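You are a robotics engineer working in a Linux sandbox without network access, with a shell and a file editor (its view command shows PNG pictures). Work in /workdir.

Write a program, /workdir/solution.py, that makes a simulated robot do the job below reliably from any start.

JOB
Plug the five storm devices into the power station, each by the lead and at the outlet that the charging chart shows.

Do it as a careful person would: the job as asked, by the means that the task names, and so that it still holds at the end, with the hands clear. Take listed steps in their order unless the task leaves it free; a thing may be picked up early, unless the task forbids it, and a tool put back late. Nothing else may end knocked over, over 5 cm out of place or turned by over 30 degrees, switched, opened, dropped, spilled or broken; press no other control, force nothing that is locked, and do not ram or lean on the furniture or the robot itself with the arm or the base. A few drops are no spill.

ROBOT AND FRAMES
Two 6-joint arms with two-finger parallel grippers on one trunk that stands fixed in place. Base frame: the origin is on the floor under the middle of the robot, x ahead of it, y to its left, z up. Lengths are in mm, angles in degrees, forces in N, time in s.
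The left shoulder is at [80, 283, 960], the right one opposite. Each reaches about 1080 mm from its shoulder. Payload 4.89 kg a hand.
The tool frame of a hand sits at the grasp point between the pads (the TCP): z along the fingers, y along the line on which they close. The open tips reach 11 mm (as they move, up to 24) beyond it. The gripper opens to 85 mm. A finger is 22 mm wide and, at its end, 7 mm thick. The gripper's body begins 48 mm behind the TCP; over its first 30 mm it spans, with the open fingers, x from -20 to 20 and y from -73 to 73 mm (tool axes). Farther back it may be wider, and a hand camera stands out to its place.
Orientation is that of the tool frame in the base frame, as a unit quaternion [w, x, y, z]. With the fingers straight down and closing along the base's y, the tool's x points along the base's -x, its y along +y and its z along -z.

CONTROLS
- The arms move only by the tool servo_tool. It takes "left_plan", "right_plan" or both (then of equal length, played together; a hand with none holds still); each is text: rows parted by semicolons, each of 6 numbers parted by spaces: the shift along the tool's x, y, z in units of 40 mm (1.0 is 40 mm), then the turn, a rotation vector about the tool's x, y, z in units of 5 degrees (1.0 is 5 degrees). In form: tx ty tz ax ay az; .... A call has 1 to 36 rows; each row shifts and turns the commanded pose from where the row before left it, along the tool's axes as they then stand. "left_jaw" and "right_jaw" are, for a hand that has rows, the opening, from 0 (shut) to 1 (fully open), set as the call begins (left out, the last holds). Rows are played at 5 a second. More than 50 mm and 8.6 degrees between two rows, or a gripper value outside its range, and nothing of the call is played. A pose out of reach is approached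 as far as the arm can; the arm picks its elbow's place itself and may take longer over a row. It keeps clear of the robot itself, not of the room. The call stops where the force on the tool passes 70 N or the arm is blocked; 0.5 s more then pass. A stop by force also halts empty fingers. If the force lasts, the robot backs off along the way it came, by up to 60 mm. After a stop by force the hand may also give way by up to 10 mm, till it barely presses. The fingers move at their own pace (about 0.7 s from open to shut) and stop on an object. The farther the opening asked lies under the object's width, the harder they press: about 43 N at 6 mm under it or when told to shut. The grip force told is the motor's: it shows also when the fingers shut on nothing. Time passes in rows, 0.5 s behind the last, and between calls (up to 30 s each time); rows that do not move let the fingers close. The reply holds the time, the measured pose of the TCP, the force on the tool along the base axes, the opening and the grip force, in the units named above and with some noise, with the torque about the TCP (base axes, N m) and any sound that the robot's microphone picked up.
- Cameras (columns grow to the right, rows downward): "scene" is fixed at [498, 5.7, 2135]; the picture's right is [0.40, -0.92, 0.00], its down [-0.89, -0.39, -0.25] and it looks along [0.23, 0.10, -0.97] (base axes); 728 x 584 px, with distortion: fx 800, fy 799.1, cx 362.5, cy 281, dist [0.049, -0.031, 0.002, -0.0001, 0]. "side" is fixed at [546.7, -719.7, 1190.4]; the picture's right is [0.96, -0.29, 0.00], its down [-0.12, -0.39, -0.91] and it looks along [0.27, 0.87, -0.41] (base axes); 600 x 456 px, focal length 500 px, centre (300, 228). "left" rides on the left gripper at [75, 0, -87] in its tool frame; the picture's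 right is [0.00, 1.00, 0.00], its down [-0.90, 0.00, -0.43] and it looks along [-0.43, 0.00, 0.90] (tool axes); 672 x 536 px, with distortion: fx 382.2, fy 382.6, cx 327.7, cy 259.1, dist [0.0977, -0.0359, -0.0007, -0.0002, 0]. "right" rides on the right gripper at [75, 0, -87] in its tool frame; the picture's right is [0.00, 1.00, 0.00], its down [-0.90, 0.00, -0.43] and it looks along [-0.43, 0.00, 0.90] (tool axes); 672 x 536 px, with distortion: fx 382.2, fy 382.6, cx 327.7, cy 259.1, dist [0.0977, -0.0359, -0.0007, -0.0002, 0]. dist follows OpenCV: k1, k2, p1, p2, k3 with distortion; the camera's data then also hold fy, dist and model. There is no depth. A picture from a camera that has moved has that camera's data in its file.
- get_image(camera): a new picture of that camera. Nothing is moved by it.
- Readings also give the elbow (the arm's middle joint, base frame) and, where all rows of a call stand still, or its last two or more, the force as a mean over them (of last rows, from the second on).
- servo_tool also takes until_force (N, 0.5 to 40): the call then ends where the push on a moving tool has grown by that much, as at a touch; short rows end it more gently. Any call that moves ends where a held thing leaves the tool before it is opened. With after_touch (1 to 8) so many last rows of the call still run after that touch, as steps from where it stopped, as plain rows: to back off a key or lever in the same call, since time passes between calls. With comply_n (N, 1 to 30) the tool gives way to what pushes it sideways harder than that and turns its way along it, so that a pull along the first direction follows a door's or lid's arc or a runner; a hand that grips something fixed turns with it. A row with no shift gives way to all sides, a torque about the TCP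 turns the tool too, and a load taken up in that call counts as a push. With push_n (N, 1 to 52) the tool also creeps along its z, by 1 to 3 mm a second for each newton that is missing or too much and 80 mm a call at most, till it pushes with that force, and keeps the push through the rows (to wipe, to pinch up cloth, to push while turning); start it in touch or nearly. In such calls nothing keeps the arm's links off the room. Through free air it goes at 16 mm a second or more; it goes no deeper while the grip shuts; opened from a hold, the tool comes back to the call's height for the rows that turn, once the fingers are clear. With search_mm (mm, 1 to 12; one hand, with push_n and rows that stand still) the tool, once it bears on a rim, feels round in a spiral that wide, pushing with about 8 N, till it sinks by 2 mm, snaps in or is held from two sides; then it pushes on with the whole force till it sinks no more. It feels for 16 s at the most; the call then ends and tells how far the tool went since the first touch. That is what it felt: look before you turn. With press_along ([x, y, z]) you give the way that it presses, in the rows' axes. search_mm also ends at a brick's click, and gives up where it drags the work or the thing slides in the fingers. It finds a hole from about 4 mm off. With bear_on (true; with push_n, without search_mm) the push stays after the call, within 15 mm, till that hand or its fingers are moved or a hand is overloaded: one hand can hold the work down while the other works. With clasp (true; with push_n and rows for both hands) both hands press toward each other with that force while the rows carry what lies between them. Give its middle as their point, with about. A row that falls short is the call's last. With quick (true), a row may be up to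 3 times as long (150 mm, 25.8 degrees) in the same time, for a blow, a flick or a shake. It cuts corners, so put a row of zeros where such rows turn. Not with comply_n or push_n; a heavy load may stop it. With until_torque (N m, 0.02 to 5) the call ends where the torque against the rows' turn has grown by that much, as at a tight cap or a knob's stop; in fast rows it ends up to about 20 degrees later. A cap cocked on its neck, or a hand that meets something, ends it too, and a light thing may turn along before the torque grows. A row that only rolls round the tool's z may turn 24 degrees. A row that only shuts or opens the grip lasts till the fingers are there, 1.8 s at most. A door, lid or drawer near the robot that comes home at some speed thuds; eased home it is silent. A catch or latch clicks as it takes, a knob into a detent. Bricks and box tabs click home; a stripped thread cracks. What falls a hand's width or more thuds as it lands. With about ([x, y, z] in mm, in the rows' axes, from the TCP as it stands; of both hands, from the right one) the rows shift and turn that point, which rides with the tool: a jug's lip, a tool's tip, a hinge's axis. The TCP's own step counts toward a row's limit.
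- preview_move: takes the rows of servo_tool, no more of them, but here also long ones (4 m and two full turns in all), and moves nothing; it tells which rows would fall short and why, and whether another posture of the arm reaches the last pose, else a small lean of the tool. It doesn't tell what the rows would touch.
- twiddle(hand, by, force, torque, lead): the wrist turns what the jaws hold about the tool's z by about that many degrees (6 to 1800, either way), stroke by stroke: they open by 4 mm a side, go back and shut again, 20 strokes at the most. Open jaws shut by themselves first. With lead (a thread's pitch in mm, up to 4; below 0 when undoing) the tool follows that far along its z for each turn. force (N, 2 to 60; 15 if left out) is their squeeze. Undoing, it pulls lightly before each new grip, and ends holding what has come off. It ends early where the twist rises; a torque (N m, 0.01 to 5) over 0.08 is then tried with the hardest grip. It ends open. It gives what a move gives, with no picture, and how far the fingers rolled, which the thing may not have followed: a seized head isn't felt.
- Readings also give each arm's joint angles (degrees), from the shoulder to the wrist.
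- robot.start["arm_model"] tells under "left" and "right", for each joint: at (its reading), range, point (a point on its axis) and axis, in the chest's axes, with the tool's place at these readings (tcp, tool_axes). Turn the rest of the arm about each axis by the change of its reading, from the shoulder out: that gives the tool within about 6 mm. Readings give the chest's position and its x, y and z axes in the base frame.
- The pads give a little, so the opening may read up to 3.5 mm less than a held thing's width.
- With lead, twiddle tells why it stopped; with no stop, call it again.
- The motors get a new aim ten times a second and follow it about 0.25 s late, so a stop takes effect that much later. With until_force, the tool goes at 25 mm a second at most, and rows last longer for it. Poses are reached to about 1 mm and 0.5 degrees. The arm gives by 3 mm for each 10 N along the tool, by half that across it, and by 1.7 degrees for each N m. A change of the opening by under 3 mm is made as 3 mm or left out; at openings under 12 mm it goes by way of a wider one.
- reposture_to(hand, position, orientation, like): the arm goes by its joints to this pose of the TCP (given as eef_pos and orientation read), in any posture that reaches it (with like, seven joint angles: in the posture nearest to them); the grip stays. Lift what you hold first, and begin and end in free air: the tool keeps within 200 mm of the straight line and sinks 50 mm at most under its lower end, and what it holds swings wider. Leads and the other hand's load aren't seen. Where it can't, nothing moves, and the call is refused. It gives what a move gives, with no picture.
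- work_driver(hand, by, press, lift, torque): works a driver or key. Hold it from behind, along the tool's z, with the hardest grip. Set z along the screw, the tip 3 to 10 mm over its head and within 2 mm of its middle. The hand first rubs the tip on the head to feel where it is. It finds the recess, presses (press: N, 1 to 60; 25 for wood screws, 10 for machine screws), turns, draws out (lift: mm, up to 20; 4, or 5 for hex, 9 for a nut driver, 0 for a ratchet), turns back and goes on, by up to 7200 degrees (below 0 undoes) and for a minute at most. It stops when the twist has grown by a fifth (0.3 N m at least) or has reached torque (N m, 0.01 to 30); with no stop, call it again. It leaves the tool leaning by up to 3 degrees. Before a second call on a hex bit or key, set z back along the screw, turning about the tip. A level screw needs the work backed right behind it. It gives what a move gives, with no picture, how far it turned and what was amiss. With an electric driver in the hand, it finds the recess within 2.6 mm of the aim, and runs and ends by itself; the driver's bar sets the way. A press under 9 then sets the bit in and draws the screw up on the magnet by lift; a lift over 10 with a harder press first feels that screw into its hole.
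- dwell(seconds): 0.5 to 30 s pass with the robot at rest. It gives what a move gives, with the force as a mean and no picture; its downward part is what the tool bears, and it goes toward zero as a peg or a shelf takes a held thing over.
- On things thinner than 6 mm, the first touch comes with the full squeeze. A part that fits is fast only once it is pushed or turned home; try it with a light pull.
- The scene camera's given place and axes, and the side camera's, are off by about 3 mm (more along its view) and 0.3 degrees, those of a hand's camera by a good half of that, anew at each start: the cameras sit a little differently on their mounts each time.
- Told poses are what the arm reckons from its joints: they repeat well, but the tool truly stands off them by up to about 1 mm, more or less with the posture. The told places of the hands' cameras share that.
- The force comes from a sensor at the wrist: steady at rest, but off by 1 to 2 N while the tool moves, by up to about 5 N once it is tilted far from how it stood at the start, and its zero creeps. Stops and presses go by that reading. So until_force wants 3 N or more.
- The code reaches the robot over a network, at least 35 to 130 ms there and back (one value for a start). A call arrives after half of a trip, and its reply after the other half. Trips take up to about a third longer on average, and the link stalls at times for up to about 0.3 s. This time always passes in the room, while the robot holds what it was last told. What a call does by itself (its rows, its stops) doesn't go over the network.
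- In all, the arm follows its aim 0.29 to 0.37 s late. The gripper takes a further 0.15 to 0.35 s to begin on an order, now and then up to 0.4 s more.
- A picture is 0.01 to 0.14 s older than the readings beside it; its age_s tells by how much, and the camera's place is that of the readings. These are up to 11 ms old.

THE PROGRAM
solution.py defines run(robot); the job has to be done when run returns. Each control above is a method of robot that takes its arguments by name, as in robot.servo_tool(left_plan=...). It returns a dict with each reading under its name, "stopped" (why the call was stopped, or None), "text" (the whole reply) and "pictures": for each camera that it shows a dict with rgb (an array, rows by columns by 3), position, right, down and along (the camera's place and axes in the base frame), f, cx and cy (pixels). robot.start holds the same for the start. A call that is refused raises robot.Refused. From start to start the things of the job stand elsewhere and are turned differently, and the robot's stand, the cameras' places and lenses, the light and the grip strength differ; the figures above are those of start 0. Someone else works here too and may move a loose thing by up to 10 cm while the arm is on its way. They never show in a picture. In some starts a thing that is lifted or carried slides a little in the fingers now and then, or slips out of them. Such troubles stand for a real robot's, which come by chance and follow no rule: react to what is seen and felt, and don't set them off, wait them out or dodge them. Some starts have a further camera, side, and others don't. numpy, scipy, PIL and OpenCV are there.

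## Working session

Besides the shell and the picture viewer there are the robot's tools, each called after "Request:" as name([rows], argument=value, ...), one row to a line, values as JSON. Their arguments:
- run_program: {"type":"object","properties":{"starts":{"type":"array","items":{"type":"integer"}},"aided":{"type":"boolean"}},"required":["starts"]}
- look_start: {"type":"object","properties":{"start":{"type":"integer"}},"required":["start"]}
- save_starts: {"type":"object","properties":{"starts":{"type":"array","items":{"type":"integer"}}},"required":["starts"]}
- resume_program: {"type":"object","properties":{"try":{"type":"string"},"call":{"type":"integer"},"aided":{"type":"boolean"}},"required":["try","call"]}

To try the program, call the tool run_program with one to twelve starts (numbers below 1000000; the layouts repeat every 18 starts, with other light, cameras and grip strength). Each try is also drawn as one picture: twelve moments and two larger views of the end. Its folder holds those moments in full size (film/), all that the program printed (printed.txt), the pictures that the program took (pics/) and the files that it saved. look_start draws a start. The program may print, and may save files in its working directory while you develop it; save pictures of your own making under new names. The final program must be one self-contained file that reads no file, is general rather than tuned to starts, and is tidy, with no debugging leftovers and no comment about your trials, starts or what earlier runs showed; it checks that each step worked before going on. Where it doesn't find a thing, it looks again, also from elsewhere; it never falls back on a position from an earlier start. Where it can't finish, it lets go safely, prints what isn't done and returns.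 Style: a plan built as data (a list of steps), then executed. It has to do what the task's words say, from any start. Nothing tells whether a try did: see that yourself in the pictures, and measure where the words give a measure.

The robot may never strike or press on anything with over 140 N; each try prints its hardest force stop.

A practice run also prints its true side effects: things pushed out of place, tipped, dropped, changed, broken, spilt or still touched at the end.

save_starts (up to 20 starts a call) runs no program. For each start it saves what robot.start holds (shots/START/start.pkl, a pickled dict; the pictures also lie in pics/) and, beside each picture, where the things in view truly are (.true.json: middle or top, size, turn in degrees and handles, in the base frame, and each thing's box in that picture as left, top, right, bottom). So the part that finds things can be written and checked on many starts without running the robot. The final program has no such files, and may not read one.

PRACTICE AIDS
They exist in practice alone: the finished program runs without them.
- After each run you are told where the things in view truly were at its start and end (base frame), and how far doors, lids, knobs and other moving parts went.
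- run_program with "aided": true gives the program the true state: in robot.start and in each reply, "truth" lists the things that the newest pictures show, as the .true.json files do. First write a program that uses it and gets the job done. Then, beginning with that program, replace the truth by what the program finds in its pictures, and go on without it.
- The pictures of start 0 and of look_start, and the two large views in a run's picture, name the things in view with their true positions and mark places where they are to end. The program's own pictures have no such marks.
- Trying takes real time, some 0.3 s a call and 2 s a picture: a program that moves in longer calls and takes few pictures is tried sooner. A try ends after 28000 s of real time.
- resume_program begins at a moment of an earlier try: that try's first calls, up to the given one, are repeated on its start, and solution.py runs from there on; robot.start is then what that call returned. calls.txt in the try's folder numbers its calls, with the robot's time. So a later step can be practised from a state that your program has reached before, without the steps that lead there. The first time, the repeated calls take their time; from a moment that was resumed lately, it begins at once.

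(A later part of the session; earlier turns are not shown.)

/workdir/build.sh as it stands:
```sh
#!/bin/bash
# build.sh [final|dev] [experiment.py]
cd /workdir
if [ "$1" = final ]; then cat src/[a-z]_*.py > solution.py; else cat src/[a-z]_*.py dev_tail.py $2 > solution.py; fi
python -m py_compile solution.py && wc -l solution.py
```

Request:
resume_program(try="040_start86", call=329)

```text
start 86: the program ran to its end; ended at 714 s after 64 calls; force stops 0; side effects: none; picture: runs/062_start86/film.png
truly, at the start (base frame, mm): red lead middle [740.0, 91.0, 743.0]; red wide plug middle [801.0, -143.0, 746.0], turned -161.0 degrees; red narrow plug middle [692.0, 327.0, 745.0], turned 11.0 degrees; blue lead middle [823.0, -29.0, 742.0]; blue wide plug middle [819.0, 243.0, 745.0], turned 1.0 degrees; blue narrow plug middle [828.0, -299.0, 745.0], turned -179.0 degrees; green lead middle [771.0, -173.0, 742.0]; green wide plug middle [762.0, 122.0, 745.0], turned 12.0 degrees; green narrow plug middle [776.0, -470.0, 745.0], turned -178.0 degrees; white lead middle [692.0, 96.0, 742.0]; white round plug middle [724.0, -203.0, 746.0], turned -175.0 degrees; white round plug middle [672.0, 396.0, 746.0], turned 5.0 degrees; orange lead middle [739.0, -90.0, 743.0]; orange round plug middle [699.0, 127.0, 746.0], turned 13.0 degrees; orange round plug middle [790.0, -304.0, 746.0], turned -171.0 degrees
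truly, at the end (base frame, mm): red lead middle [727.0, 112.0, 751.0]; red wide plug middle [856.0, 63.0, 786.0], turned -88.0 degrees; red narrow plug middle [694.0, 318.0, 745.0], turned 11.0 degrees; blue lead middle [820.0, -51.0, 751.0]; blue wide plug middle [856.0, 22.0, 786.0], turned -90.0 degrees; blue narrow plug middle [855.0, -193.0, 762.0], turned -90.0 degrees; green lead middle [752.0, -172.0, 748.0]; green wide plug middle [856.0, -20.0, 786.0], turned -91.0 degrees; green narrow plug middle [775.0, -454.0, 745.0], turned -177.0 degrees; white lead middle [672.0, 90.0, 748.0]; white round plug middle [857.0, -62.0, 786.0], turned -90.0 degrees; white round plug middle [671.0, 360.0, 746.0], turned -13.0 degrees; orange lead middle [724.0, -123.0, 752.0]; orange round plug middle [857.0, -104.0, 786.0], turned -91.0 degrees; orange round plug middle [772.0, -264.0, 746.0], turned -130.0 degrees; power bank middle [923.0, -194.0, 758.0], turned -90.0 degrees
True
connected 1 {'shift': '1', 'hand_over': '1', 'grasp': '11', 'push': '1'} t 714.2 pics 6 wall 233
```

```bash
cd /workdir; for r in $(ls runs | grep -E '^06[0-2]_'); do echo $r; grep -E "watch|lay_down|hand_over|tow|connect|!.*(reach|clear)" runs/$r/log.txt | sed -E 's/<hold [^>]*> <//' | cut -c1-130; done
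```

```text
060_start43
  watch  -> <red narrow EDGE [782.7 306.2] 94 fit 0.85> c0/0/0/0 [#5 p2]
  lay_down red narrow EDGE [715.9  80. ] 0 fit 0.85> -> None [#19 p3]
  watch  -> <red narrow [701.1 114.3] 38 fit 0.80> c0/0/0/0 [#24 p5]
  lay_down red narrow [701.1 114.3] 38 fit 0.80> -> None [#38 p5]
  watch  -> <red narrow [699.6 117.9] 43 fit 0.80> c0/0/0/0 [#41 p6]
  hand_over <hold right open 85.3 F [-0.6  0.4 -0.5]> -> <hold left open 13.9 F [0.5 2.7 2.1]> [#64 p6]
  connect  -> True [#81 p8]
061_start84
  watch  -> <blue narrow EDGE [ 774.2 -287.2] -100 fit 0.86> c0/0/0/0 [#7 p2]
  lay_down blue narrow EDGE [718.9 -90. ] 0 fit 0.86> -> None [#21 p3]
  watch  -> <blue narrow EDGE [ 722.4 -104.3] -5 fit 0.69> c0/0/4/0 [#24 p4]
  lay_down blue narrow EDGE [ 683.9 -135. ] 0 fit 0.69> -> None [#39 p5]
  watch  -> <blue narrow EDGE [ 683.8 -146.2] -26 fit 0.71> c0/0/0/0 [#42 p6]
  hand_over <hold left open 85.0 F [0.7 0.2 1. ]> -> <hold right open 14.0 F [-0.1 -0.5  1. ]> [#65 p6]
  connect  -> True [#83 p8]
062_start86
  watch  -> <blue narrow EDGE [ 818.  -283.3] -93 fit 0.84> c0/0/0/0 [#6 p2]
  lay_down blue narrow EDGE [746. -40.] 0 fit 0.84> -> None [#19 p3]
  watch  -> <blue narrow EDGE [743.1 -62.2] -18 fit 0.85> c0/0/15/0 [#22 p4]
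  hand_over <hold left open 85.1 F [1.3 0.  0.1]> -> <hold right open 14.1 F [ 0.6 -0.5  0.6]> [#44 p4]
  connect  -> True [#64 p6]
```

```bash
cd /workdir; ./build.sh final; diff <(cat src_v3/[a-z]_*.py) solution.py; awk 'length>120' solution.py; python -m pyflakes solution.py 2>/dev/null
```

```text
1391 solution.py
141a142,145
>     @property
>     def height(self):
>         return self.kind.width if self.on_edge else self.kind.height
> 
713a718,721
>     def aloft(self, plug, middle, roll):
>         """The pose that holds the plug's middle at that point, the plug pointing ahead and rolled about its axis."""
>         return Pose.putting(self.pose(plug).local(plug.at([0, 0, plug.height / 2])), middle, 0, self.tilt, roll)
> 
716a725,731
> GIVING = Grip(17, -6, 4.3)      # by the nose, which leaves room for the other hand
> TAKING = Grip(-7, 20, 1.0)      # from a hand that holds the nose
> 
> 
> def grips_for(plug):
>     """The grips by which a plug can be got into its socket, the best first."""
>     return (GIVING,) if plug.on_edge else (DEEP, SHALLOW)
801,802c816
<         self.roll = 45                                          # how a plug was last tipped off its edge
<         self.parked = set()
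---
>         self.staying = set()                                    # the arms that need not make way
813a828,834
>     def meeting(self, plug):
>         """A point of the table, on the plug's side of it, over which both hands can work."""
>         return np.array([self.front() - 150, np.clip(plug.foot[1], -80, 80), self.table])
> 
>     def other(self, arm):
>         return self.arms[arm is self.arms[0]]
> 
825,828c846,847
<         for other in self.arms:
<             if other is not arm:
<                 self.park(other)
<         self.parked.discard(arm)
---
>         self.park(self.other(arm))
>         self.staying.discard(arm)
832c851
<         if arm not in self.parked:
---
>         if arm not in self.staying:
834c853
<             self.parked.add(arm)
---
>             self.staying.add(arm)
1041,1045c1060,1069
<     def carrier(self, plug, grip, device, index):
<         """The arm that can take the plug with this grip and bring it to the socket, or None."""
<         poses = grip.pose(plug), grip.at_socket(device, index, 8)
<         arm = self.best_arm(*poses)
<         return arm if min(map(arm.spare_reach, poses)) > 0 and self.fits(poses[0], plug.width + 2 * GAP) else None
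---
>     def carrier(self, plug, grip, device, index, margin=0):
>         """The arm that can take the plug with this grip and see it to the socket, or None.
> 
>         A plug that lies on its edge gets there by way of the other hand."""
>         first, last = grip.pose(plug), (TAKING if plug.on_edge else grip).at_socket(device, index, 8)
>         pushers = self.arms[::-1] if plug.on_edge else self.arms
>         spare = {arm: min(arm.spare_reach(first) - margin, pusher.spare_reach(last))
>                  for arm, pusher in zip(self.arms, pushers)}
>         arm = max(spare, key=spare.get)
>         return arm if spare[arm] > 0 and self.fits(first, plug.width + 2 * GAP) else None
1081,1097c1105,1127
<         if hold.plug.on_edge:
<             place = replace(place, foot=place.foot + min(self.front() - 85 - place.foot[0], 0) * AHEAD)
<             self.roll_flat(arm, Pose(place.foot + 23 * UP, tilt=pose.tilt))
<         else:
<             arm.move(pose.shifted(0.5 * UP), step=3, until_force=8)
<             self.let_go(arm)
<         self.remember(hold.plug, replace(place, kind=hold.plug.kind, on_edge=False, seen_closely=False))
< 
<     def roll_flat(self, arm, upright):
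<         """Tips a plug that is held on edge onto the table. The sides take turns: its lead's twist may bar one."""
<         self.roll = -self.roll
<         rolled = replace(upright, roll=self.roll)
<         arm.move(upright, rolled, step=20)
<         arm.move(rolled.shifted(-15 * UP), step=2, until_force=3)
<         arm.move(arm.pose.shifted(3 * UP), opening=arm.opening + 10, hold=5)
<         arm.move(arm.pose.shifted(-25 * rolled.axes[:, 2] * [1, 1, 0]), step=4)
<         arm.move(replace(arm.pose.shifted(45 * UP), roll=0), step=15)
---
>         arm.move(pose.shifted(0.5 * UP), step=3, until_force=8)
>         self.let_go(arm)
>         self.remember(hold.plug, replace(place, kind=hold.plug.kind, seen_closely=False))
> 
>     def hand_over(self, given):
>         """Passes a plug that is held on edge to the other hand, which takes it at right angles and so has it flat.
> 
>         Failing that, it is laid back and the result is None."""
>         giver, taker, foot = given.arm, self.other(given.arm), self.meeting(given.plug)
>         taken = Hold(taker, replace(given.plug, foot=foot, yaw=0, on_edge=False), TAKING)
>         offer, take = (hold.grip.aloft(hold.plug, foot + 60 * UP, -45 * hold.arm.sign) for hold in (given, taken))
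>         if giver.settle(giver.pose.shifted(30 * UP), offer, step=15) and given.lasts():
>             self.staying.add(giver)
>             passed = self.close_on(taker, take, taken.plug.width) and taken.lasts()
>             self.staying.discard(giver)
>             leaving = giver if passed else taker
>             self.let_go(leaving)
>             self.park(leaving)
>             if passed:
>                 self.remember(given.plug, taken.plug)
>                 return taken
>         self.lay_down(given, given.plug)
>         return None
1128c1158,1161
<         yaw = 0 if plug.on_edge else np.clip(plug.yaw, -100, 100)
---
>         yaw, margin = np.clip(plug.yaw, -100, 100), 0
>         if plug.on_edge:        # both hands have to reach it, even if its lead springs back
>             yaw, margin, foot = 0, 45, self.meeting(plug)
>             clutter = Clutter(self.look_down(arm, foot), replace(plug, foot=foot), self.devices.values())
1133c1166,1167
<                       and self.room(grip.pose(place), 26) > 8 and self.carrier(place, DEEP, device, index)), None)
---
>                       and self.room(grip.pose(place), 26) > 8
>                       and self.carrier(place, grips_for(place)[0], device, index, margin)), None)
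1149c1183,1185
<             if (failed_here or clutter.on_top() > tolerance) and self.tow(clutter):
---
>             if failed_here and awkward.on_edge != plug.on_edge:     # the fingers know better than the picture
>                 plug = clutter.plug = replace(plug, on_edge=awkward.on_edge)
>             elif (failed_here or clutter.on_top() > tolerance) and self.tow(clutter):
1151c1187
<             grips = [grip for grip in (DEEP, SHALLOW) if self.carrier(plug, grip, device, index)
---
>             grips = [grip for grip in grips_for(plug) if self.carrier(plug, grip, device, index)
1153,1160c1189,1198
<             if grips and not plug.on_edge:
<                 hold = self.grasp(self.carrier(plug, grips[0], device, index), plug, grips[0])
<                 if hold and hold.plug.kind is plug.kind and not hold.plug.on_edge:
<                     return hold
<                 if hold:
<                     self.lay_down(hold, plug)
<             elif not self.shift(clutter, device, index):
<                 self.tow(clutter)
---
>             if not grips:
>                 if not self.shift(clutter, device, index):
>                     self.tow(clutter)
>                 continue
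>             hold = self.grasp(self.carrier(plug, grips[0], device, index), plug, grips[0])
>             if hold and (hold.plug.kind, hold.plug.on_edge) != (device.kind.sockets[index][0], plug.on_edge):
>                 self.lay_down(hold, plug)
>                 self.awkward = hold.plug
>             elif hold and (hold := self.hand_over(hold) if plug.on_edge else hold):
>                 return hold
```

```bash
cd /workdir && ls && wc -l src/* solution.py && md5sum solution.py && grep -n "hold := " -B25 -A12 src/f_job.py
```

```text
__pycache__
base.py
build.sh
cal.pkl
cal.py
colstat.py
crop.py
dev_tail.py
ed.py
ex
geo.py
lg.py
lib.py
mont.py
pics
proto.py
runs
sh.py
shots
show.py
shp.py
solution.py
src
src_v1
src_v2
src_v3
start0
t1.py
t_align.py
t_dev.py
t_disp.py
t_find.py
t_fp.py
t_gap.py
t_hand.py
t_hook.py
t_ins.py
t_ins2.py
t_kind.py
t_lay.py
t_loc.py
t_mv.py
t_mv2.py
t_mv3.py
t_over.py
t_pl.pkl
t_pl.py
t_pl0.pkl
t_pl2.py
t_plw.py
t_sock.py
t_survey.py
t_top.py
t_tr.py
v
   148 src/a_facts.py
   144 src/b_view.py
   225 src/c_find.py
   176 src/d_arm.py
    92 src/e_grip.py
   606 src/f_job.py
  1391 solution.py
  2782 total
1985c02df90a023c6c9f6dadf5eec978  solution.py
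387-            self.lay_down(hold, place)
388-        return True
389-
390-    def pick(self, colour, device, index):
391-        """Takes the plug for this socket, after freeing it if need be. None where that fails."""
392-        for tolerance in (15, 15, 20, 30, 50, 90, 200):
393-            clutter = self.watch(colour, device, index)
394-            if clutter is None:
395-                return None
396-            plug, awkward, self.awkward = clutter.plug, self.awkward, None
397-            failed_here = awkward is not None and np.linalg.norm(awkward.foot - plug.foot) < 12
398-            if failed_here and awkward.on_edge != plug.on_edge:     # the fingers know better than the picture
399-                plug = clutter.plug = replace(plug, on_edge=awkward.on_edge)
400-            elif (failed_here or clutter.on_top() > tolerance) and self.tow(clutter):
401-                continue
402-            grips = [grip for grip in grips_for(plug) if self.carrier(plug, grip, device, index)
403-                     and max(clutter.against(), clutter.in_the_way(grip)) < tolerance]
404-            if not grips:
405-                if not self.shift(clutter, device, index):
406-                    self.tow(clutter)
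407-                continue
408-            hold = self.grasp(self.carrier(plug, grips[0], device, index), plug, grips[0])
409-            if hold and (hold.plug.kind, hold.plug.on_edge) != (device.kind.sockets[index][0], plug.on_edge):
410-                self.lay_down(hold, plug)
411-                self.awkward = hold.plug
412:            elif hold and (hold := self.hand_over(hold) if plug.on_edge else hold):
413-                return hold
414-        return None
415-
416-    # ------------------------------------------------------------ plugging in
417-
418-    def route(self, hold, device, index):
419-        """The way from where the plug lay to the socket. It turns while still low, so that the lead folds flat."""
420-        start = hold.grip.pose(hold.plug).shifted(14 * UP)
421-        end = hold.grip.at_socket(device, index, -hold.plug.kind.pin - STAND_OFF)
422-        away = start.shifted(min(device.foot[0] - 75 - start.tip[0], 0) * AHEAD)
423-        turned = replace(end, tip=away.tip + (end.tip - away.tip) * [0, 0.12, 0])
424-        over = end.shifted(24 * UP)
```

```bash
cd /workdir && cat build.sh && sed -n 1,420p solution.py
```

```text
#!/bin/bash
# build.sh [final|dev] [experiment.py]
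cd /workdir
if [ "$1" = final ]; then cat src/[a-z]_*.py > solution.py; else cat src/[a-z]_*.py dev_tail.py $2 > solution.py; fi
python -m py_compile solution.py && wc -l solution.py
"""Plugs the five storm devices into the power station as the charging chart shows.

The hands' cameras find the devices, their sockets and the plugs. Each device is first slid
home against its stop; then the leads go into the station, and last into the devices.
Lengths are in mm, angles in degrees, forces in N; heights count from the table's top.
"""
from collections.abc import Callable
from dataclasses import dataclass, replace
from functools import cache, cached_property

import cv2
import numpy as np
from scipy.ndimage import map_coordinates
from scipy.optimize import minimize
from scipy.spatial.transform import Rotation

# ---------------------------------------------------------------- what the things are like


@dataclass(frozen=True)
class PlugKind:
    name: str
    width: float
    height: float
    pin: float          # length of the metal part
    rounding: float
    rim: tuple          # width and height of the rim of its socket


WIDE = PlugKind("wide", 18, 11, 9, 1.5, (14, 6.5))
NARROW = PlugKind("narrow", 14, 10, 6.5, 1.5, (10.5, 4.7))
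ROUND = PlugKind("round", 12, 12, 10, 4, (7.5, 7.5))
BODY = 28               # length of every plug's body
STAND_OFF = 15          # between a plug's pin and the socket, before it is tried


@dataclass(frozen=True)
class DeviceKind:
    name: str
    colour: str         # of its front face
    width: float
    depth: float
    height: float
    sockets: tuple      # (plug kind, distance to the left of the face's middle, height)
    tall_parts: tuple = ()   # boxes: (from depth, to depth, from left, to left, top)


STATION = DeviceKind("power station", "dark", 242, 121, 84,
                     ((WIDE, 84, 46), (WIDE, 42, 46), (WIDE, 0, 46), (ROUND, -42, 46), (ROUND, -84, 46)))
RADIO = DeviceKind("weather radio", "red", 120, 50, 70, ((NARROW, -25, 30),),
                   ((12, 38, -50, -25, 82), (20, 45, 44, 56, 142)))
BANK = DeviceKind("power bank", "blue", 56, 105, 36, ((NARROW, 0, 22),))
WALKIE = DeviceKind("walkie-talkie", "dark", 58, 80, 40, ((NARROW, 0, 23),), ((42, 80, -26, 26, 166),))
FAN = DeviceKind("battery fan", "neutral", 84, 90, 40, ((ROUND, 0, 24),), ((46, 90, -54, 54, 162),))
LIGHT = DeviceKind("searchlight", "orange", 58, 100, 44, ((ROUND, 0, 26),), ((32, 100, -30, 30, 108),))
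DEVICES = (FAN, RADIO, STATION, BANK, LIGHT, WALKIE)

# The charging chart: outlet, lead, device.
CHART = ((1, "red", RADIO), (2, "blue", BANK), (3, "green", WALKIE), (4, "white", FAN), (5, "orange", LIGHT))
LEAD_COLOURS = tuple(colour for _, colour, _ in CHART)
LEAD_SOCKETS = {colour: ((STATION, outlet - 1), (device, 0)) for outlet, colour, device in CHART}

UP = np.array([0.0, 0.0, 1.0])


def heading(yaw):
    """The level unit vector that points along yaw."""
    return np.array([np.cos(np.radians(yaw)), np.sin(np.radians(yaw)), 0.0])


def level_axes(yaw):
    """Rows: ahead, to the left, up."""
    return np.array([heading(yaw), heading(yaw + 90), UP])


def wrapped(angle):
    return (angle + 180) % 360 - 180


def lattice(*ranges):
    """All combinations of the given coordinates, one to a row."""
    return np.stack(np.meshgrid(*ranges, indexing="ij"), -1).reshape(-1, len(ranges)).astype(float)


def ramp(value, zero, one):
    return np.clip((value - zero) / (one - zero), 0, 1)


def climb(score, start, steps, tolerance=0.05):
    """The place near start where score is highest, and the score there."""
    start = np.array(start, float)
    simplex = np.vstack([start, start + np.diag(steps)])
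    best = minimize(lambda x: -score(x), start, method="Nelder-Mead",
                    options={"initial_simplex": simplex, "xatol": tolerance, "fatol": np.inf, "maxfev": 250})
    return best.x, -best.fun


@dataclass
class Device:
    """A device as it stands: the foot of its face's middle, the way into the face, its filled sockets."""
    kind: DeviceKind
    foot: np.ndarray
    yaw: float
    taken: tuple = ()

    def at(self, local):
        return self.foot + np.asarray(local, float) @ level_axes(self.yaw)

    def socket(self, index):
        _, left, height = self.kind.sockets[index]
        return self.at([0, left, height])

    def boxes(self):
        kind = self.kind
        return ((0, kind.depth, -kind.width / 2, kind.width / 2, kind.height),) + kind.tall_parts

    def plug_boxes(self):
        return tuple((-BODY - 10, 0, left - plug.width / 2, left + plug.width / 2, height + plug.height / 2)
                     for plug, left, height in (self.kind.sockets[index] for index in self.taken))

    def is_beside(self, point):
        """Whether the point lies behind the face's line, next to the device or in it."""
        depth, left, _ = level_axes(self.yaw) @ (point - self.foot)
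        return depth > 5 and abs(left) < self.kind.width / 2 + 35


@dataclass
class Plug:
    """A plug as it lies: the point of the table under its body's middle, and where it points."""
    colour: str
    kind: PlugKind
    foot: np.ndarray
    yaw: float
    on_edge: bool = False
    fit: float = 0.0
    seen_closely: bool = False

    @property
    def width(self):
        return self.kind.height if self.on_edge else self.kind.width

    @property
    def height(self):
        return self.kind.width if self.on_edge else self.kind.height

    def at(self, local):
        return self.foot + np.asarray(local, float) @ level_axes(self.yaw)


# ---------------------------------------------------------------- pictures

TABLE_TINT = np.array([135, 160, 180], np.float32) / 255


class Lens:
    """The geometry of one picture; shift corrects the camera's told place."""

    def __init__(self, picture, shift=0.0):
        self.origin = np.array(picture["position"], float) + shift
        self.axes = np.array([picture["right"], picture["down"], picture["along"]], float)
        self.focal = np.array([picture["f"], picture.get("fy", picture["f"])], float)
        self.centre = np.array([picture["cx"], picture["cy"]], float)
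        self.dist = np.array(picture.get("dist", np.zeros(5)), float)

    def project(self, points):
        local = (np.asarray(points, float) - self.origin) @ self.axes.T
        depth = np.maximum(local[..., 2], 1e-3)
        x, y = np.clip(local[..., 0] / depth, -1.3, 1.3), np.clip(local[..., 1] / depth, -1.3, 1.3)
        k1, k2, p1, p2, k3 = self.dist
        r = x * x + y * y
        gain = 1 + r * (k1 + r * (k2 + r * k3))
        bent = np.stack([x * gain + 2 * p1 * x * y + p2 * (r + 2 * x * x),
                         y * gain + p1 * (r + 2 * y * y) + 2 * p2 * x * y], -1)
        return bent * self.focal + self.centre

    def sample(self, image, points, outside=0.0):
        """The values of a one-channel image where the points show."""
        pixels = np.moveaxis(self.project(points)[..., ::-1], -1, 0)
        return map_coordinates(image, pixels, order=1, cval=outside)

    def unfold(self, image, points):
        """The image redrawn over a two-dimensional grid of points."""
        pixels = self.project(points).astype(np.float32)
        return cv2.remap(image, pixels[..., 0], pixels[..., 1], cv2.INTER_LINEAR)


class View(Lens):
    """A hand camera's picture of the table, with a soft mask for each colour that matters."""

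    def __init__(self, picture, shift, table, jaws_open):
        super().__init__(picture, shift)
        self.table = table
        raw = cv2.GaussianBlur(picture["rgb"].astype(np.float32) / 255, (0, 0), 0.6) + 0.004
        rows, columns = np.indices(raw.shape[:2])
        down, across = (rows - self.centre[1]) / self.focal[1], np.abs(columns - self.centre[0]) / self.focal[0]
        free = down < 0.11
        if jaws_open:
            free |= (across < 0.35) & (down < 0.55)
        self.free = free.astype(np.float32)
        self.rgb = raw * TABLE_TINT / self._table_colour(raw)
        self.masks = self._colour_masks(glaring=ramp(raw[..., 0], 0.92, 0.98))
        self._uncovered = {}

    def _table_colour(self, raw):
        points = lattice(np.arange(600, 920, 4), np.arange(-480, 520, 4), [self.table])
        colours = np.column_stack([self.sample(raw[..., i] * self.free, points) for i in range(3)])
        pale = colours[colours.min(1) > np.maximum(0.5 * colours.max(1), 0.2)]
        return np.median(pale if len(pale) > 20 else raw.reshape(-1, 3), axis=0)

    def _colour_masks(self, glaring):
        hue, saturation, value = cv2.split(cv2.cvtColor(self.rgb, cv2.COLOR_RGB2HSV))

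        def tint(middle, half, vivid):
            off = np.abs(wrapped(hue - middle))
            return ramp(off, half + 3, half - 3) * ramp(saturation, vivid - 0.07, vivid + 0.07)

        def warmth(rgb):
            return np.log(rgb[..., 0] / rgb[..., 2])

        pale = ramp(saturation, 0.42, 0.32) * ramp(value, 0.28, 0.38)
        ground = np.where(pale[..., None] > 0.5, self.rgb, TABLE_TINT)[::4, ::4]
        ground = cv2.medianBlur(np.clip(ground * 170, 1, 255).astype(np.uint8), 25).astype(np.float32) / 170
        ground = cv2.resize(ground, self.rgb.shape[1::-1])
        neutral = pale * ramp(warmth(self.rgb) - warmth(TABLE_TINT), 0.08, 0.15) * ramp(saturation, 0.24, 0.16)
        whiter = np.minimum(np.log(self.rgb[..., 0] / ground[..., 0]) * (1 + glaring) + 0.06,
                            2 * (warmth(self.rgb) - warmth(ground)) + 0.3 * glaring)
        white = ramp(whiter, 0.11, 0.24) * ramp(saturation - 0.08 * glaring, 0.26, 0.18) * ramp(value, 0.42, 0.54)
        masks = {
            "red": tint(355, 18, 0.42) * ramp(value, 0.16, 0.24),
            "orange": tint(28, 15, 0.33) * ramp(value, 0.3, 0.4),
            "green": tint(135, 28, 0.42) * ramp(value, 0.16, 0.24),
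            "blue": tint(220, 13, 0.56) * ramp(value, 0.28, 0.36),
            "teal": tint(190, 14, 0.42) * ramp(value, 0.18, 0.26),
            "dark": ramp(value, 0.34, 0.23),
            "white": white,
            "neutral": neutral,
            "table": pale * (1 - np.maximum(neutral, white)) * ramp(np.abs(hue - 208), 40, 28),
        }
        return {name: mask.astype(np.float32) for name, mask in masks.items()}

    def leads(self, but=None):
        """The mask of all leads, or of all but one."""
        return np.max([self.masks[colour] for colour in LEAD_COLOURS if colour != but], axis=0)

    def uncovered(self, kind):
        """The mask of what neither the fingers hide nor a lead that can be told from this device."""
        if kind not in self._uncovered:
            leads = self.leads(but={FAN: "white", WALKIE: "green"}.get(kind, kind.colour))
            bulky = cv2.dilate(cv2.erode(leads, np.ones((27, 27))), np.ones((61, 61)))
            self._uncovered[kind] = self.free * (1 - leads * (1 - bulky))
        return self._uncovered[kind]

    def without(self, mask, corners):
        """The mask, wiped where the box with these corners shows."""
        mask = mask.copy()
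        pixels = self.project(corners[(corners - self.origin) @ self.axes[2] > 20])
        if len(pixels) >= 3:
            cv2.fillConvexPoly(mask, cv2.convexHull(np.round(pixels).astype(np.int32)), 0.0)
        return mask

    def open_ground(self, devices):
        """The mask of what is hidden neither by the fingers nor by a device or a plug in it."""
        mask = self.free
        for device in devices:
            for near, far, right, left, top in device.boxes():
                mask = self.without(mask, device.at(lattice((near - 1, far + 40), (right - 2, left + 2), (0, top + 2))))
            for index in device.taken:
                _, left, height = device.kind.sockets[index]
                mask = self.without(mask, device.at(lattice((-34, 0), (-11, 11), (-7, 7)) + [0, left, height]))
        return mask


def mount_error(picture, tcp, axes):
    """How far the camera truly sits from its told place (tool axes), by the open pads' edges."""
    edges = (((-7, 42.6, 12.3), (7, 42.6, 12.3), (0, -0.6, 1)),      # each: from, to, towards the bright side
             ((-11, 42.6, -13), (-11, 42.6, 6), (-1, -0.6, 0)),
             ((11, 44.1, -21), (11, 44.1, 8), (0, 1, 0)))
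    mirrors = (np.array([1, 1, 1]), np.array([1, -1, 1]))
    points = np.vstack([np.linspace(a, b, 14) * m for a, b, _ in edges for m in mirrors])
    across = 0.45 * np.vstack([np.tile(n * m, (14, 1)) for _, _, n in edges for m in mirrors])
    lens = Lens(picture)
    grey = cv2.GaussianBlur(np.sqrt(picture["rgb"].astype(np.float32).mean(2)), (0, 0), 0.8)

    def contrast(errors):
        seen = points - np.atleast_2d(errors)[:, None]
        bright, dim = (lens.sample(grey, tcp + (seen + side * across) @ axes.T) for side in (1, -1))
        return (bright - dim).mean(1)

    coarse = lattice(np.arange(-6, 6.1, 0.75), np.arange(-5, 5.1, 0.6), np.arange(-9, 9.1, 1.0))
    error, score = climb(lambda e: contrast(e)[0], coarse[np.argmax(contrast(coarse))], (0.4, 0.4, 0.4), 0.02)
    return error if score > 1.5 else None


# ---------------------------------------------------------------- finding devices and sockets


@cache
def device_pattern(kind):
    """What shows where around a device: (points in its own axes, mask, weight)."""
    half, top = kind.width / 2, kind.height
    along, rise = np.linspace(-half + 5, half - 5, 9), np.linspace(5, top - 6, 3)
    beside = lattice([0], [-half - 6, -half - 2, half + 2, half + 6], rise)
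    edges = np.vstack([lattice([0], along, [3.5, 7]), lattice([0], [-half + 2, half - 2], rise)])
    upper = np.vstack([lattice([0], along, [top - 6]), lattice([5, 10], along, [top])])
    ahead = lattice([-9, -4], along, [0])
    pattern = [(ahead, "table", 0.2), (ahead, kind.colour, -0.3)]
    if kind is STATION:
        ends = lattice([-1], [-half + 2, -half + 6, half - 6, half - 2], rise)
        return pattern + [(lattice([0], along * 0.85, [4, 8, 34, 54]), "dark", 0.26),
                          (ends, "teal", 0.54), (beside, "teal", -0.15)]
    if kind is WALKIE:
        heights = [45, 60, 80, 100]
        return pattern + [(edges, "dark", 0.2), (lattice([5, 20, 36], [-15, 0, 15], [top]), "dark", 0.15),
                          (lattice([43], [-19, 19], heights), "green", 0.45),
                          (lattice([43], [-27, 27], heights), "green", -0.3)]
    return pattern + [(edges, kind.colour, 0.45), (upper, kind.colour, 0.35), (beside, kind.colour, -0.4)]


def device_score(views, kind, places, yaw):
    """For each place (x, y), how well the views agree with the device's pattern: 1 at best."""
    feet = np.column_stack([places, np.full(len(places), views[0].table)])
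    total = np.zeros(len(feet))
    for local, colour, weight in device_pattern(kind):
        points = feet[:, None] + local @ level_axes(yaw)
        shown = seen = 0.0
        for view in views:
            known = view.sample(view.uncovered(kind), points) * ramp(np.abs(points[..., 1] - view.origin[1]), 330, 60)
            shown, seen = shown + known * view.sample(view.masks[colour], points), seen + known
        total += weight * (shown / (seen + 0.02)).sum(1) / np.maximum((seen / (seen + 0.02)).sum(1), 0.7 * len(local))
    return total


def find_device(views, kind, places):
    """The device of this kind that stands at one of the places or near it, or None."""
    scores = device_score(views, kind, places, 0)
    around = lattice(np.arange(-12, 13, 3), np.arange(-15, 16, 3))
    trials = []
    for _ in range(3):
        start = places[np.argmax(scores)]
        scores[np.linalg.norm(places - start, axis=1) < 22] = -1
        for yaw in (-24, -16, -9, -4, 0, 4, 9, 16, 24):
            near = device_score(views, kind, start + around, yaw)
            trials.append((near.max(), *(start + around[np.argmax(near)]), yaw))
    (x, y, yaw), score = climb(lambda p: device_score(views, kind, p[None, :2], p[2])[0],
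                               max(trials)[1:], (2, 2, 3), 0.3)
    if score < 0.55 or abs(yaw) > 50:
        return None
    return Device(kind, np.array([x, y, views[0].table]), yaw)


def shows_an_end(view, station):
    """Whether one of the station's teal ends shows where it should: then its outlets are counted right."""
    across = STATION.width / 2 - np.arange(2, 7)
    ends = (station.at(lattice([-1], side * across, (15, 30, 45, 60))) for side in (1, -1))
    return max(view.sample(view.masks["teal"], end).mean() for end in ends) > 0.4


def align_face(view, device):
    """The device, set exactly on the edge that its face makes with the table."""
    along = np.linspace(-1, 1, 25) * (device.kind.width / 2 - 7)
    root = np.sqrt(view.rgb)

    def colours(points):
        return np.stack([view.sample(root[..., i], points) for i in range(3)], -1)

    face = np.median(colours(device.at(lattice([0], along, [6, 9]))), axis=0)
    table = np.median(colours(device.at(lattice([-6, -3], along, [0]))), axis=0)
    trials = lattice(np.arange(-8, 8.1, 0.25), np.arange(-9, 9.1, 0.5))
    depths = trials[:, :1] - np.tan(np.radians(trials[:, 1:])) * along

    def line(offset):
        return device.at(np.stack([depths + offset, 0 * depths + along, 0 * depths], -1))

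    step = colours(line(0.8)) - colours(line(-0.8))
    step *= view.sample(view.uncovered(device.kind), line(-1.5))[..., None]
    if device.kind is FAN:
        strength = (step[..., 0] - step[..., 2]).mean(1)
    else:
        strength = (step @ (face - table)).mean(1)
    depth, turn = trials[np.argmax(strength)]
    return replace(device, foot=device.at([depth, 0, 0]), yaw=device.yaw + turn)


def socket_picture(kind, face_colour, scale):
    """What an empty socket looks like from the front."""
    width, height = kind.rim
    up, left = np.meshgrid(*[np.arange(-round(size * scale), round(size * scale) + 1) / scale
                             for size in (height / 2 + 2, width / 2 + 1.6)], indexing="ij")
    if kind is ROUND:
        outside = np.hypot(up, left) - width / 2
    else:
        outside = np.maximum(np.abs(up) - height / 2, np.abs(left) - width / 2)
    picture = np.where(outside[..., None] > 0, face_colour, np.where(outside[..., None] > -0.7, 0.6, 0.1))
    return cv2.GaussianBlur(picture.astype(np.float32), (0, 0), 0.4 * scale)


def find_socket(view, device, index, reach):
    """The device, moved so that this socket lies where it is seen; None where it isn't."""
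    kind, left, height = device.kind.sockets[index]
    scale = 5
    ups, lefts = (np.arange(-round(size * scale), round(size * scale) + 1) / scale
                  for size in (kind.rim[1] / 2 + 2 + reach[1], kind.rim[0] / 2 + 1.6 + reach[0]))
    up, across = np.meshgrid(height + ups, left + lefts, indexing="ij")
    patch = view.unfold(view.rgb, device.at(np.stack([0 * up, across, up], -1)))
    middle = patch[:, len(lefts) // 2 - 3 * scale:len(lefts) // 2 + 3 * scale]
    sample = socket_picture(kind, np.median(middle.reshape(-1, 3), axis=0), scale)
    match = cv2.matchTemplate(patch, sample, cv2.TM_CCOEFF_NORMED)
    row, column = np.unravel_index(np.argmax(match), match.shape)
    if match[row, column] < 0.55:
        return None
    seen = device.at([0, left + lefts[column + sample.shape[1] // 2], height + ups[row + sample.shape[0] // 2]])
    ray = seen - view.origin
    socket = view.origin + ray * (device.socket(index)[2] - view.origin[2]) / ray[2]
    return replace(device, foot=device.foot + socket - device.socket(index))


# ---------------------------------------------------------------- finding plugs


def plug_outline(points, pose, size, rounding, slant):
```

```bash
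cd /workdir && sed -n 420,790p solution.py
```

```text
def plug_outline(points, pose, size, rounding, slant):
    """How much of each point (x, y) a plug covers, seen along the slant (shift per mm of height)."""
    ahead, left = heading(pose[2])[:2], heading(pose[2] + 90)[:2]
    offset = points - pose[:2] - slant * size[1] / 2
    aside = np.array([-slant[1], slant[0]]) / (np.linalg.norm(slant) + 1e-6)
    ways = np.array([ahead, left, aside, (ahead + left) / 2 ** 0.5, (ahead - left) / 2 ** 0.5])
    extent = (np.abs(ways @ np.array([ahead, left, slant]).T) @ (np.array([BODY, *size]) / 2 - rounding)
              + rounding * np.hypot(1, ways @ slant) + 1e-3)
    extent[2] += 99 * (not aside.any())
    body = (np.abs(offset @ ways.T) - extent).max(1)
    behind = -(offset @ ahead) - BODY / 2
    radius = np.interp(behind, (0, 10, 11), (3.7, 2.5, 2.0)) * np.hypot(1, left @ slant)
    tail = np.maximum(np.abs(offset @ left) - radius, np.abs(behind - 9) - 11)
    return ramp(np.minimum(body, tail), 0.7, -0.7)


def fit_plug(view, colour, kinds, ground, start, closely):
    """The plug that best explains the colour around the start (x, y, yaw)."""
    level = view.table + 6
    points = start[:2] + lattice(np.arange(-44, 44.1, 0.9), np.arange(-44, 44.1, 0.9))
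    local = (points - start[:2]) @ level_axes(start[2])[:2, :2].T
    points = points[(np.abs(local[:, 0]) < 44) & (np.abs(local[:, 1]) < 15 + 0.4 * np.abs(local[:, 0]))]
    spots = np.column_stack([points, np.full(len(points), level)])
    known = view.sample(ground, spots) * (1 - 0.85 * view.sample(view.leads(but=colour), spots))
    evidence = (2 * view.sample(view.masks[colour], spots) - 1) * known
    slant = (start[:2] - view.origin[:2]) / (view.origin[2] - level)
    points = points + 6 * slant
    shapes = [(kind, False) for kind in dict.fromkeys(kinds)]
    shapes += [(kind, True) for kind, _ in shapes if closely and kind is not ROUND]

    def cover(pose, kind, on_edge):
        size = np.array([kind.height, kind.width] if on_edge else [kind.width, kind.height], float)
        size[0] *= (view.origin[2] - level) / (view.origin[2] - view.table - size[1] + kind.rounding)
        return plug_outline(points, pose, size, kind.rounding, slant)

    def best(shape, begin, steps):
        return (*climb(lambda p: cover(p, *shape) @ evidence, begin, steps, 0.15), shape)

    pose, _, _ = max((best(shapes[0], start + [0, 0, turn], (3, 3, 10)) for turn in (0, 180)), key=lambda r: r[1])
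    fits = [best(shape, pose, (1, 1, 3)) for shape in shapes]
    pose, score, (kind, on_edge) = max(fits, key=lambda r: r[1] * (0.97 if r[2][1] else 1))
    inside = cover(pose, kind, on_edge)
    around = np.clip(plug_outline(points, pose, np.array([kind.width + 9, kind.height]), 1, slant) - inside, 0, 1)
    around /= around.sum() + 1
    fit = score / (0.5 * inside @ known + 0.5 * inside.sum() + 1) - around @ np.maximum(evidence, 0)
    plug = Plug(colour, kind, np.array([*pose[:2], view.table]), wrapped(pose[2]), on_edge, fit, closely)
    if colour == "white":
        flanks = (plug.at(lattice(np.arange(-16, 17, 2), side * np.arange(12, 28, 2), [0])) for side in (1, -1))
        plug.fit *= ramp(min(view.sample(view.masks["table"], flank).mean() for flank in flanks), 0.1, 0.35)
    return plug


def find_plugs(view, colour, kinds, devices, centre, reach, closely=False):
    """The plugs of this colour that lie on the table within reach of the centre."""
    ground = view.open_ground(devices)
    xs, ys = (centre[i] + np.arange(-reach, reach) for i in (0, 1))
    plane = np.stack(np.meshgrid(xs, ys, view.table + 6, indexing="ij"), -1)[:, :, 0]
    mask = (view.unfold(view.masks[colour] * ground, plane) > 0.5).astype(np.uint8)
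    disc = cv2.getStructuringElement(cv2.MORPH_ELLIPSE, (7, 7))
    crossed = cv2.dilate(view.unfold(view.leads(but=colour), plane), np.ones((3, 3))) > 0.5
    mask |= cv2.morphologyEx(mask, cv2.MORPH_CLOSE, disc, iterations=2) & crossed
    thick = cv2.morphologyEx(mask, cv2.MORPH_OPEN, disc)
    count, labels, stats, _ = cv2.connectedComponentsWithStats(thick)
    plugs = []
    for label in range(1, count):
        if not 70 < stats[label, cv2.CC_STAT_AREA] < 1600:
            continue
        blob = plane[labels == label][:, :2]
        middle = blob.mean(0)
        near = plane[(mask > 0) & (np.linalg.norm(plane[..., :2] - middle, axis=-1) < 30)][:, :2]
        axis = np.linalg.svd(near - middle, full_matrices=False)[2][0]
        start = np.array([*middle, np.degrees(np.arctan2(axis[1], axis[0]))])
        plugs.append(fit_plug(view, colour, kinds, ground, start, closely))
    return distinct([plug for plug in plugs
                     if plug.fit > 0.25 and not any(device.is_beside(plug.foot) for device in devices)])


def distinct(plugs):
    """The best of each group of sightings of one plug, the best first."""
    kept = []
    for plug in sorted(plugs, key=lambda p: -p.fit):
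        if all(np.linalg.norm(plug.foot - other.foot) > 24 for other in kept):
            kept.append(plug)
    return kept


def shows_plug(view, colour, device, index):
    """Whether a plug of this colour sticks out of the socket."""
    kind, left, height = device.kind.sockets[index]
    back = lattice(np.arange(-26, -15), np.arange(-3, 3.1), [kind.height / 2]) + [0, left, height]
    return view.sample(view.masks[colour], device.at(back)).mean() > 0.5


def shows_rider(view, colour, device, index):
    """Whether another lead lies across the plug that is held before the socket."""
    kind, left, height = device.kind.sockets[index]
    top = lattice(np.arange(-BODY, 7) - kind.pin - STAND_OFF, np.arange(-4, 5), [kind.height / 2 + 2])
    return view.sample(view.leads(but=colour), device.at(top + [0, left, height])).sum() > 15

# ---------------------------------------------------------------- the arms

TIP = 23.5                                  # from the TCP to the ends of the nearly shut fingers
CAMERA = np.array([75, 0, -87 - TIP])       # in tool axes, from the fingers' ends
OPEN = 85
FINGERS_DOWN = np.diag([-1.0, 1.0, -1.0])


@dataclass(frozen=True)
class Pose:
    """Where the fingers end. The hand faces along yaw; tilt leans its wrist back, roll to the right."""
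    tip: np.ndarray
    yaw: float = 0.0
    tilt: float = 0.0
    roll: float = 0.0

    @classmethod
    def putting(cls, local, point, yaw, tilt, roll=0.0):
        """The pose that has this point of the tool at that point of the room."""
        return cls(point - cls(np.zeros(3), yaw, tilt, roll).at(local), yaw, tilt, roll)

    @cached_property
    def axes(self):
        return Rotation.from_euler("ZXY", [self.yaw, self.roll, -self.tilt], degrees=True).as_matrix() @ FINGERS_DOWN

    @property
    def tcp(self):
        return self.at([0, 0, -TIP])

    @property
    def angles(self):
        return np.array([self.yaw, self.tilt, self.roll])

    def at(self, local):
        return self.tip + np.asarray(local, float) @ self.axes.T

    def local(self, point):
        return (point - self.tip) @ self.axes

    def shifted(self, shift):
        return replace(self, tip=self.tip + shift)

    def drawn_back(self, distance):
        return self.shifted(-distance * self.axes[:, 2])

    def towards(self, other, part):
        return Pose(self.tip + part * (other.tip - self.tip), *(self.angles + part * (other.angles - self.angles)))


@cache
def hand_outline(opening):
    """Points on the outside of the gripper and its camera (tool axes, from the fingers' ends)."""
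    half = opening / 2
    points = []
    for rise in (0, 6, 18, 30, 38, 46, 58, 70, 82, 95, 110):
        fingers = np.interp(rise, (0, 6, 30, 60), (half + 7, half + 14.5, half + 14.5, half + 31))
        links = np.interp(rise, (30, 46, 70, 95), (0, 46, 56, 66))
        long, wide = 11 if rise < 37 else 19.5, max(fingers, links)
        points.append(lattice((-long, 0, long), np.linspace(-wide, wide, 9), [-rise]))
    points.append(lattice(np.linspace(-54, 98, 12), (-28, 0, 28), (-110, -130, -150)))
    return np.vstack(points)


def clearance(pose, opening, devices):
    """The least distance between the hand and the devices."""
    points = pose.at(hand_outline(round(opening)))
    least = np.inf
    for device in devices:
        local = (points - device.foot) @ level_axes(device.yaw).T
        for near, far, right, left, top in device.boxes() + device.plug_boxes():
            outside = np.maximum(np.maximum([near, right, -np.inf] - local, local - [far, left, top]), 0)
            least = min(least, np.linalg.norm(outside, axis=1).min())
    return least


class Arm:
    """One arm: the pose it is told to hold, what it last felt, and all that was heard as it moved."""

    def __init__(self, robot, side):
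        self.robot, self.side = robot, side
        self.sign = 1 if side == "left" else -1
        self.reading = robot.start
        first_joint = np.array(robot.start["arm_model"][side]["point"][0])
        self.base = np.array(robot.start["chest position"]) + first_joint @ np.array(robot.start["chest axes"])
        self.pose = self.measured()
        self.mount = np.zeros(3)
        self.heard = ""

    @property
    def force(self):
        return np.array(self.reading[f"{self.side}_wrist_force"])

    @property
    def opening(self):
        return self.reading[f"{self.side}_opening"]

    def measured(self):
        w, x, y, z = self.reading[f"{self.side}_orientation"]
        axes = Rotation.from_quat([x, y, z, w]).as_matrix()
        yaw, roll, pitch = Rotation.from_matrix(axes @ FINGERS_DOWN).as_euler("ZXY", degrees=True)
        return Pose(np.array(self.reading[f"{self.side}_eef_pos"]) + TIP * axes[:, 2], yaw, -pitch, roll)

    def spare_reach(self, pose):
        """How much farther the arm could stretch than this pose asks."""
        x, y, z = pose.at([0, 0, -TIP - 242]) - self.base
        if abs(pose.yaw - np.degrees(np.arctan2(y, x))) > 160:
            return -np.inf
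        return 811 - np.hypot(np.sqrt(max(x * x + y * y - 133 ** 2, 0)) - 97, z)

    def drawn_in(self, pose):
        """The pose, brought nearer to the arm's base if it is out of reach."""
        inward = (self.base - pose.tip) * [1, 1, 0]
        short = np.clip(4 - self.spare_reach(pose), 0, 150)
        return pose.shifted(1.1 * short * inward / np.linalg.norm(inward))

    def _rows(self, poses, step):
        rows, last = [], self.pose
        for goal in poses:
            start = last
            turn = np.abs(goal.angles - start.angles).sum()
            count = int(max(np.linalg.norm(goal.tip - start.tip) / step, turn / 8)) + 1
            for pose in (start.towards(goal, (i + 1) / count) for i in range(count)):
                twist = Rotation.from_matrix(last.axes.T @ pose.axes).as_rotvec(degrees=True)
                rows.append(np.r_[(pose.tcp - last.tcp) @ last.axes / 40, twist / 5])
                last = pose
        return rows

    def move(self, *poses, opening=None, step=45, hold=0, **options):
        """Goes through the poses and stays for hold rows. False where the move was stopped."""
        rows = self._rows(poses, step) + [np.zeros(6)] * hold
        if opening is not None:
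            options[f"{self.side}_jaw"] = opening / OPEN
        for first in range(0, len(rows), 36):
            plan = "; ".join(" ".join(f"{value:.5f}" for value in row) for row in rows[first:first + 36])
            self.reading = self.robot.servo_tool(**{f"{self.side}_plan": plan}, **options)
            self.heard += "".join(line for line in self.reading["text"].splitlines() if line.startswith("heard"))
            if why := self.reading["stopped"]:
                if "as was asked" not in why:
                    print(f"The {self.side} hand had to stop: {why}")
                self.pose = self.measured()
                return False
        self.pose = poses[-1] if poses else self.pose
        measured = self.measured()
        astray = np.linalg.norm(measured.tip - self.pose.tip) > 4 and np.linalg.norm(self.force) < 4
        if astray or "push_n" in options:
            self.pose = measured
        return True

    def settle(self, *poses, **options):
        """Moves through free air, then takes out what the readings show to be left over."""
        if not self.move(*poses, hold=2, **options):
            return False
        for gain in (0.9, 0.6, 0.5):
            if np.linalg.norm(self.measured().tip - poses[-1].tip) < 0.6:
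                break
            self.pose = self.pose.towards(self.measured(), gain)
            self.move(poses[-1], hold=2)
        return True

    def set_fingers(self, opening):
        """Opens or shuts the fingers, and waits till they stand still."""
        self.move(opening=opening, hold=5)
        for _ in range(3):
            before = self.opening
            if abs(before - opening) < 1.5:
                break
            self.move(hold=1)
            if abs(self.opening - before) < 0.3:
                break

    def picture(self):
        return self.robot.get_image(camera=self.side)["pictures"][self.side]

    def view(self, table):
        return View(self.picture(), self.pose.axes @ self.mount, table, self.opening > OPEN - 5)

# ---------------------------------------------------------------- ways to hold a plug

GAP = 4         # between each pad and the plug as the fingers come down


@dataclass(frozen=True)
class Grip:
    """Where along a plug the pads take it, how the hand leans, and how near the table they come."""
    ahead: float
    tilt: float
    low: float
    turn: float = 0.0

    def pose(self, plug):
        rise = self.low + 11 * np.sin(np.radians(abs(self.tilt)))
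        return Pose(plug.at([self.ahead, 0, rise]), wrapped(plug.yaw + self.turn), self.tilt)

    def at_socket(self, device, index, depth=0.0):
        """The pose that holds the plug in line with the socket; at depth 0 it is home."""
        kind = device.kind.sockets[index][0]
        foot = device.socket(index) + (depth - BODY / 2) * heading(device.yaw) - kind.height / 2 * UP
        return self.pose(Plug("", kind, foot, device.yaw))

    def aloft(self, plug, middle, roll):
        """The pose that holds the plug's middle at that point, the plug pointing ahead and rolled about its axis."""
        return Pose.putting(self.pose(plug).local(plug.at([0, 0, plug.height / 2])), middle, 0, self.tilt, roll)


DEEP = Grip(-4, 15, 1.0)
SHALLOW = Grip(-4, 8, 4.3)      # passes over a lead that lies beside the plug
GIVING = Grip(17, -6, 4.3)      # by the nose, which leaves room for the other hand
TAKING = Grip(-7, 20, 1.0)      # from a hand that holds the nose


def grips_for(plug):
    """The grips by which a plug can be got into its socket, the best first."""
    return (GIVING,) if plug.on_edge else (DEEP, SHALLOW)


class Clutter:
    """The leads that lie about a plug, as one view shows them. Amounts are in square mm."""

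    def __init__(self, view, plug, devices):
        self.view, self.plug = view, plug
        half = plug.width / 2 + 2
        body = plug.at(lattice((-BODY / 2 - 3, BODY / 2 + 3), (-half, half), (0, 20 if plug.on_edge else 14)))
        tail = plug.at(lattice((-BODY / 2 - 20, 0), (-7, 7), (0, 8)))
        pin = plug.at(lattice((BODY / 2 - 1, BODY / 2 + plug.kind.pin + 3), (-half, half), (0, 10)))
        masks = {colour: view.masks[colour] for colour in LEAD_COLOURS}
        masks[plug.colour] = view.without(view.without(masks[plug.colour], body), tail)
        masks["white"] = view.without(masks["white"], pin)
        ground = view.open_ground(devices)
        self.own = masks[plug.colour] * ground
        self.leads = np.max(list(masks.values()), axis=0) * ground
        self.bare = view.masks["table"] * ground

    def amount(self, back, front, aside, height=3):
        zone = lattice(np.arange(back, front + 0.1), np.arange(-aside, aside + 0.1), [height])
        return self.view.sample(self.leads, self.plug.at(zone)).sum()

    def on_top(self):
        return self.amount(-BODY / 2, BODY / 2, self.plug.width / 2 - 2, height=12)

    def against(self):
        return self.amount(-BODY / 2, BODY / 2, self.plug.width / 2 + 3)

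    def in_the_way(self, grip):
        """How much of other leads the pads would meet or shut in."""
        aside = self.plug.width / 2 + GAP + (9 if grip.low < 4 else 1)
        return self.amount(grip.ahead - 13, grip.ahead + 13, aside)

    def clear_places(self, yaws):
        """Where the plug could be laid instead, the clearest and nearest first."""
        plug = self.plug
        feet = plug.foot + lattice(np.arange(-100, 101, 5), np.arange(-100, 101, 5), [0])
        zone = lattice(np.arange(-20, 23, 3), np.arange(-24, 25, 3), [2])
        weight = 9 * np.where(np.abs(zone[:, 1]) < plug.kind.width / 2 + GAP + 3, 1, 0.15)
        costs = [(1 - self.view.sample(self.bare, feet[:, None] + zone @ level_axes(yaw))) @ weight
                 + 0.3 * np.linalg.norm(feet - plug.foot, axis=1) + 0.5 * abs(wrapped(yaw - plug.yaw)) for yaw in yaws]
        for rank in np.argsort(np.concatenate(costs)):
            yield replace(plug, foot=feet[rank % len(feet)], yaw=yaws[rank // len(feet)])

    def lead_points(self):
        """Points on top of the plug's own lead; first those close behind the plug and clear of other leads."""
        span = np.arange(-140, 141)
        plane = self.plug.at(lattice(span, span, [2.5])).reshape(len(span), len(span), 3)
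        own = cv2.distanceTransform((self.view.unfold(self.own, plane) > 0.5).astype(np.uint8), cv2.DIST_L2, 3)
        crowded = cv2.dilate(self.view.unfold(self.view.leads(but=self.plug.colour), plane), np.ones((23, 23)))
        usable = (own > 1.5) & (np.linalg.norm(plane - self.plug.foot, axis=-1) > 42)
        costs = np.linalg.norm(plane - self.plug.at([-45, 0, 0]), axis=-1) + 45 * crowded
        return plane[usable][np.argsort(costs[usable])][::5] + 1.5 * UP

# ---------------------------------------------------------------- the job

TABLE_GUESS = 740
AHEAD = heading(0)
```

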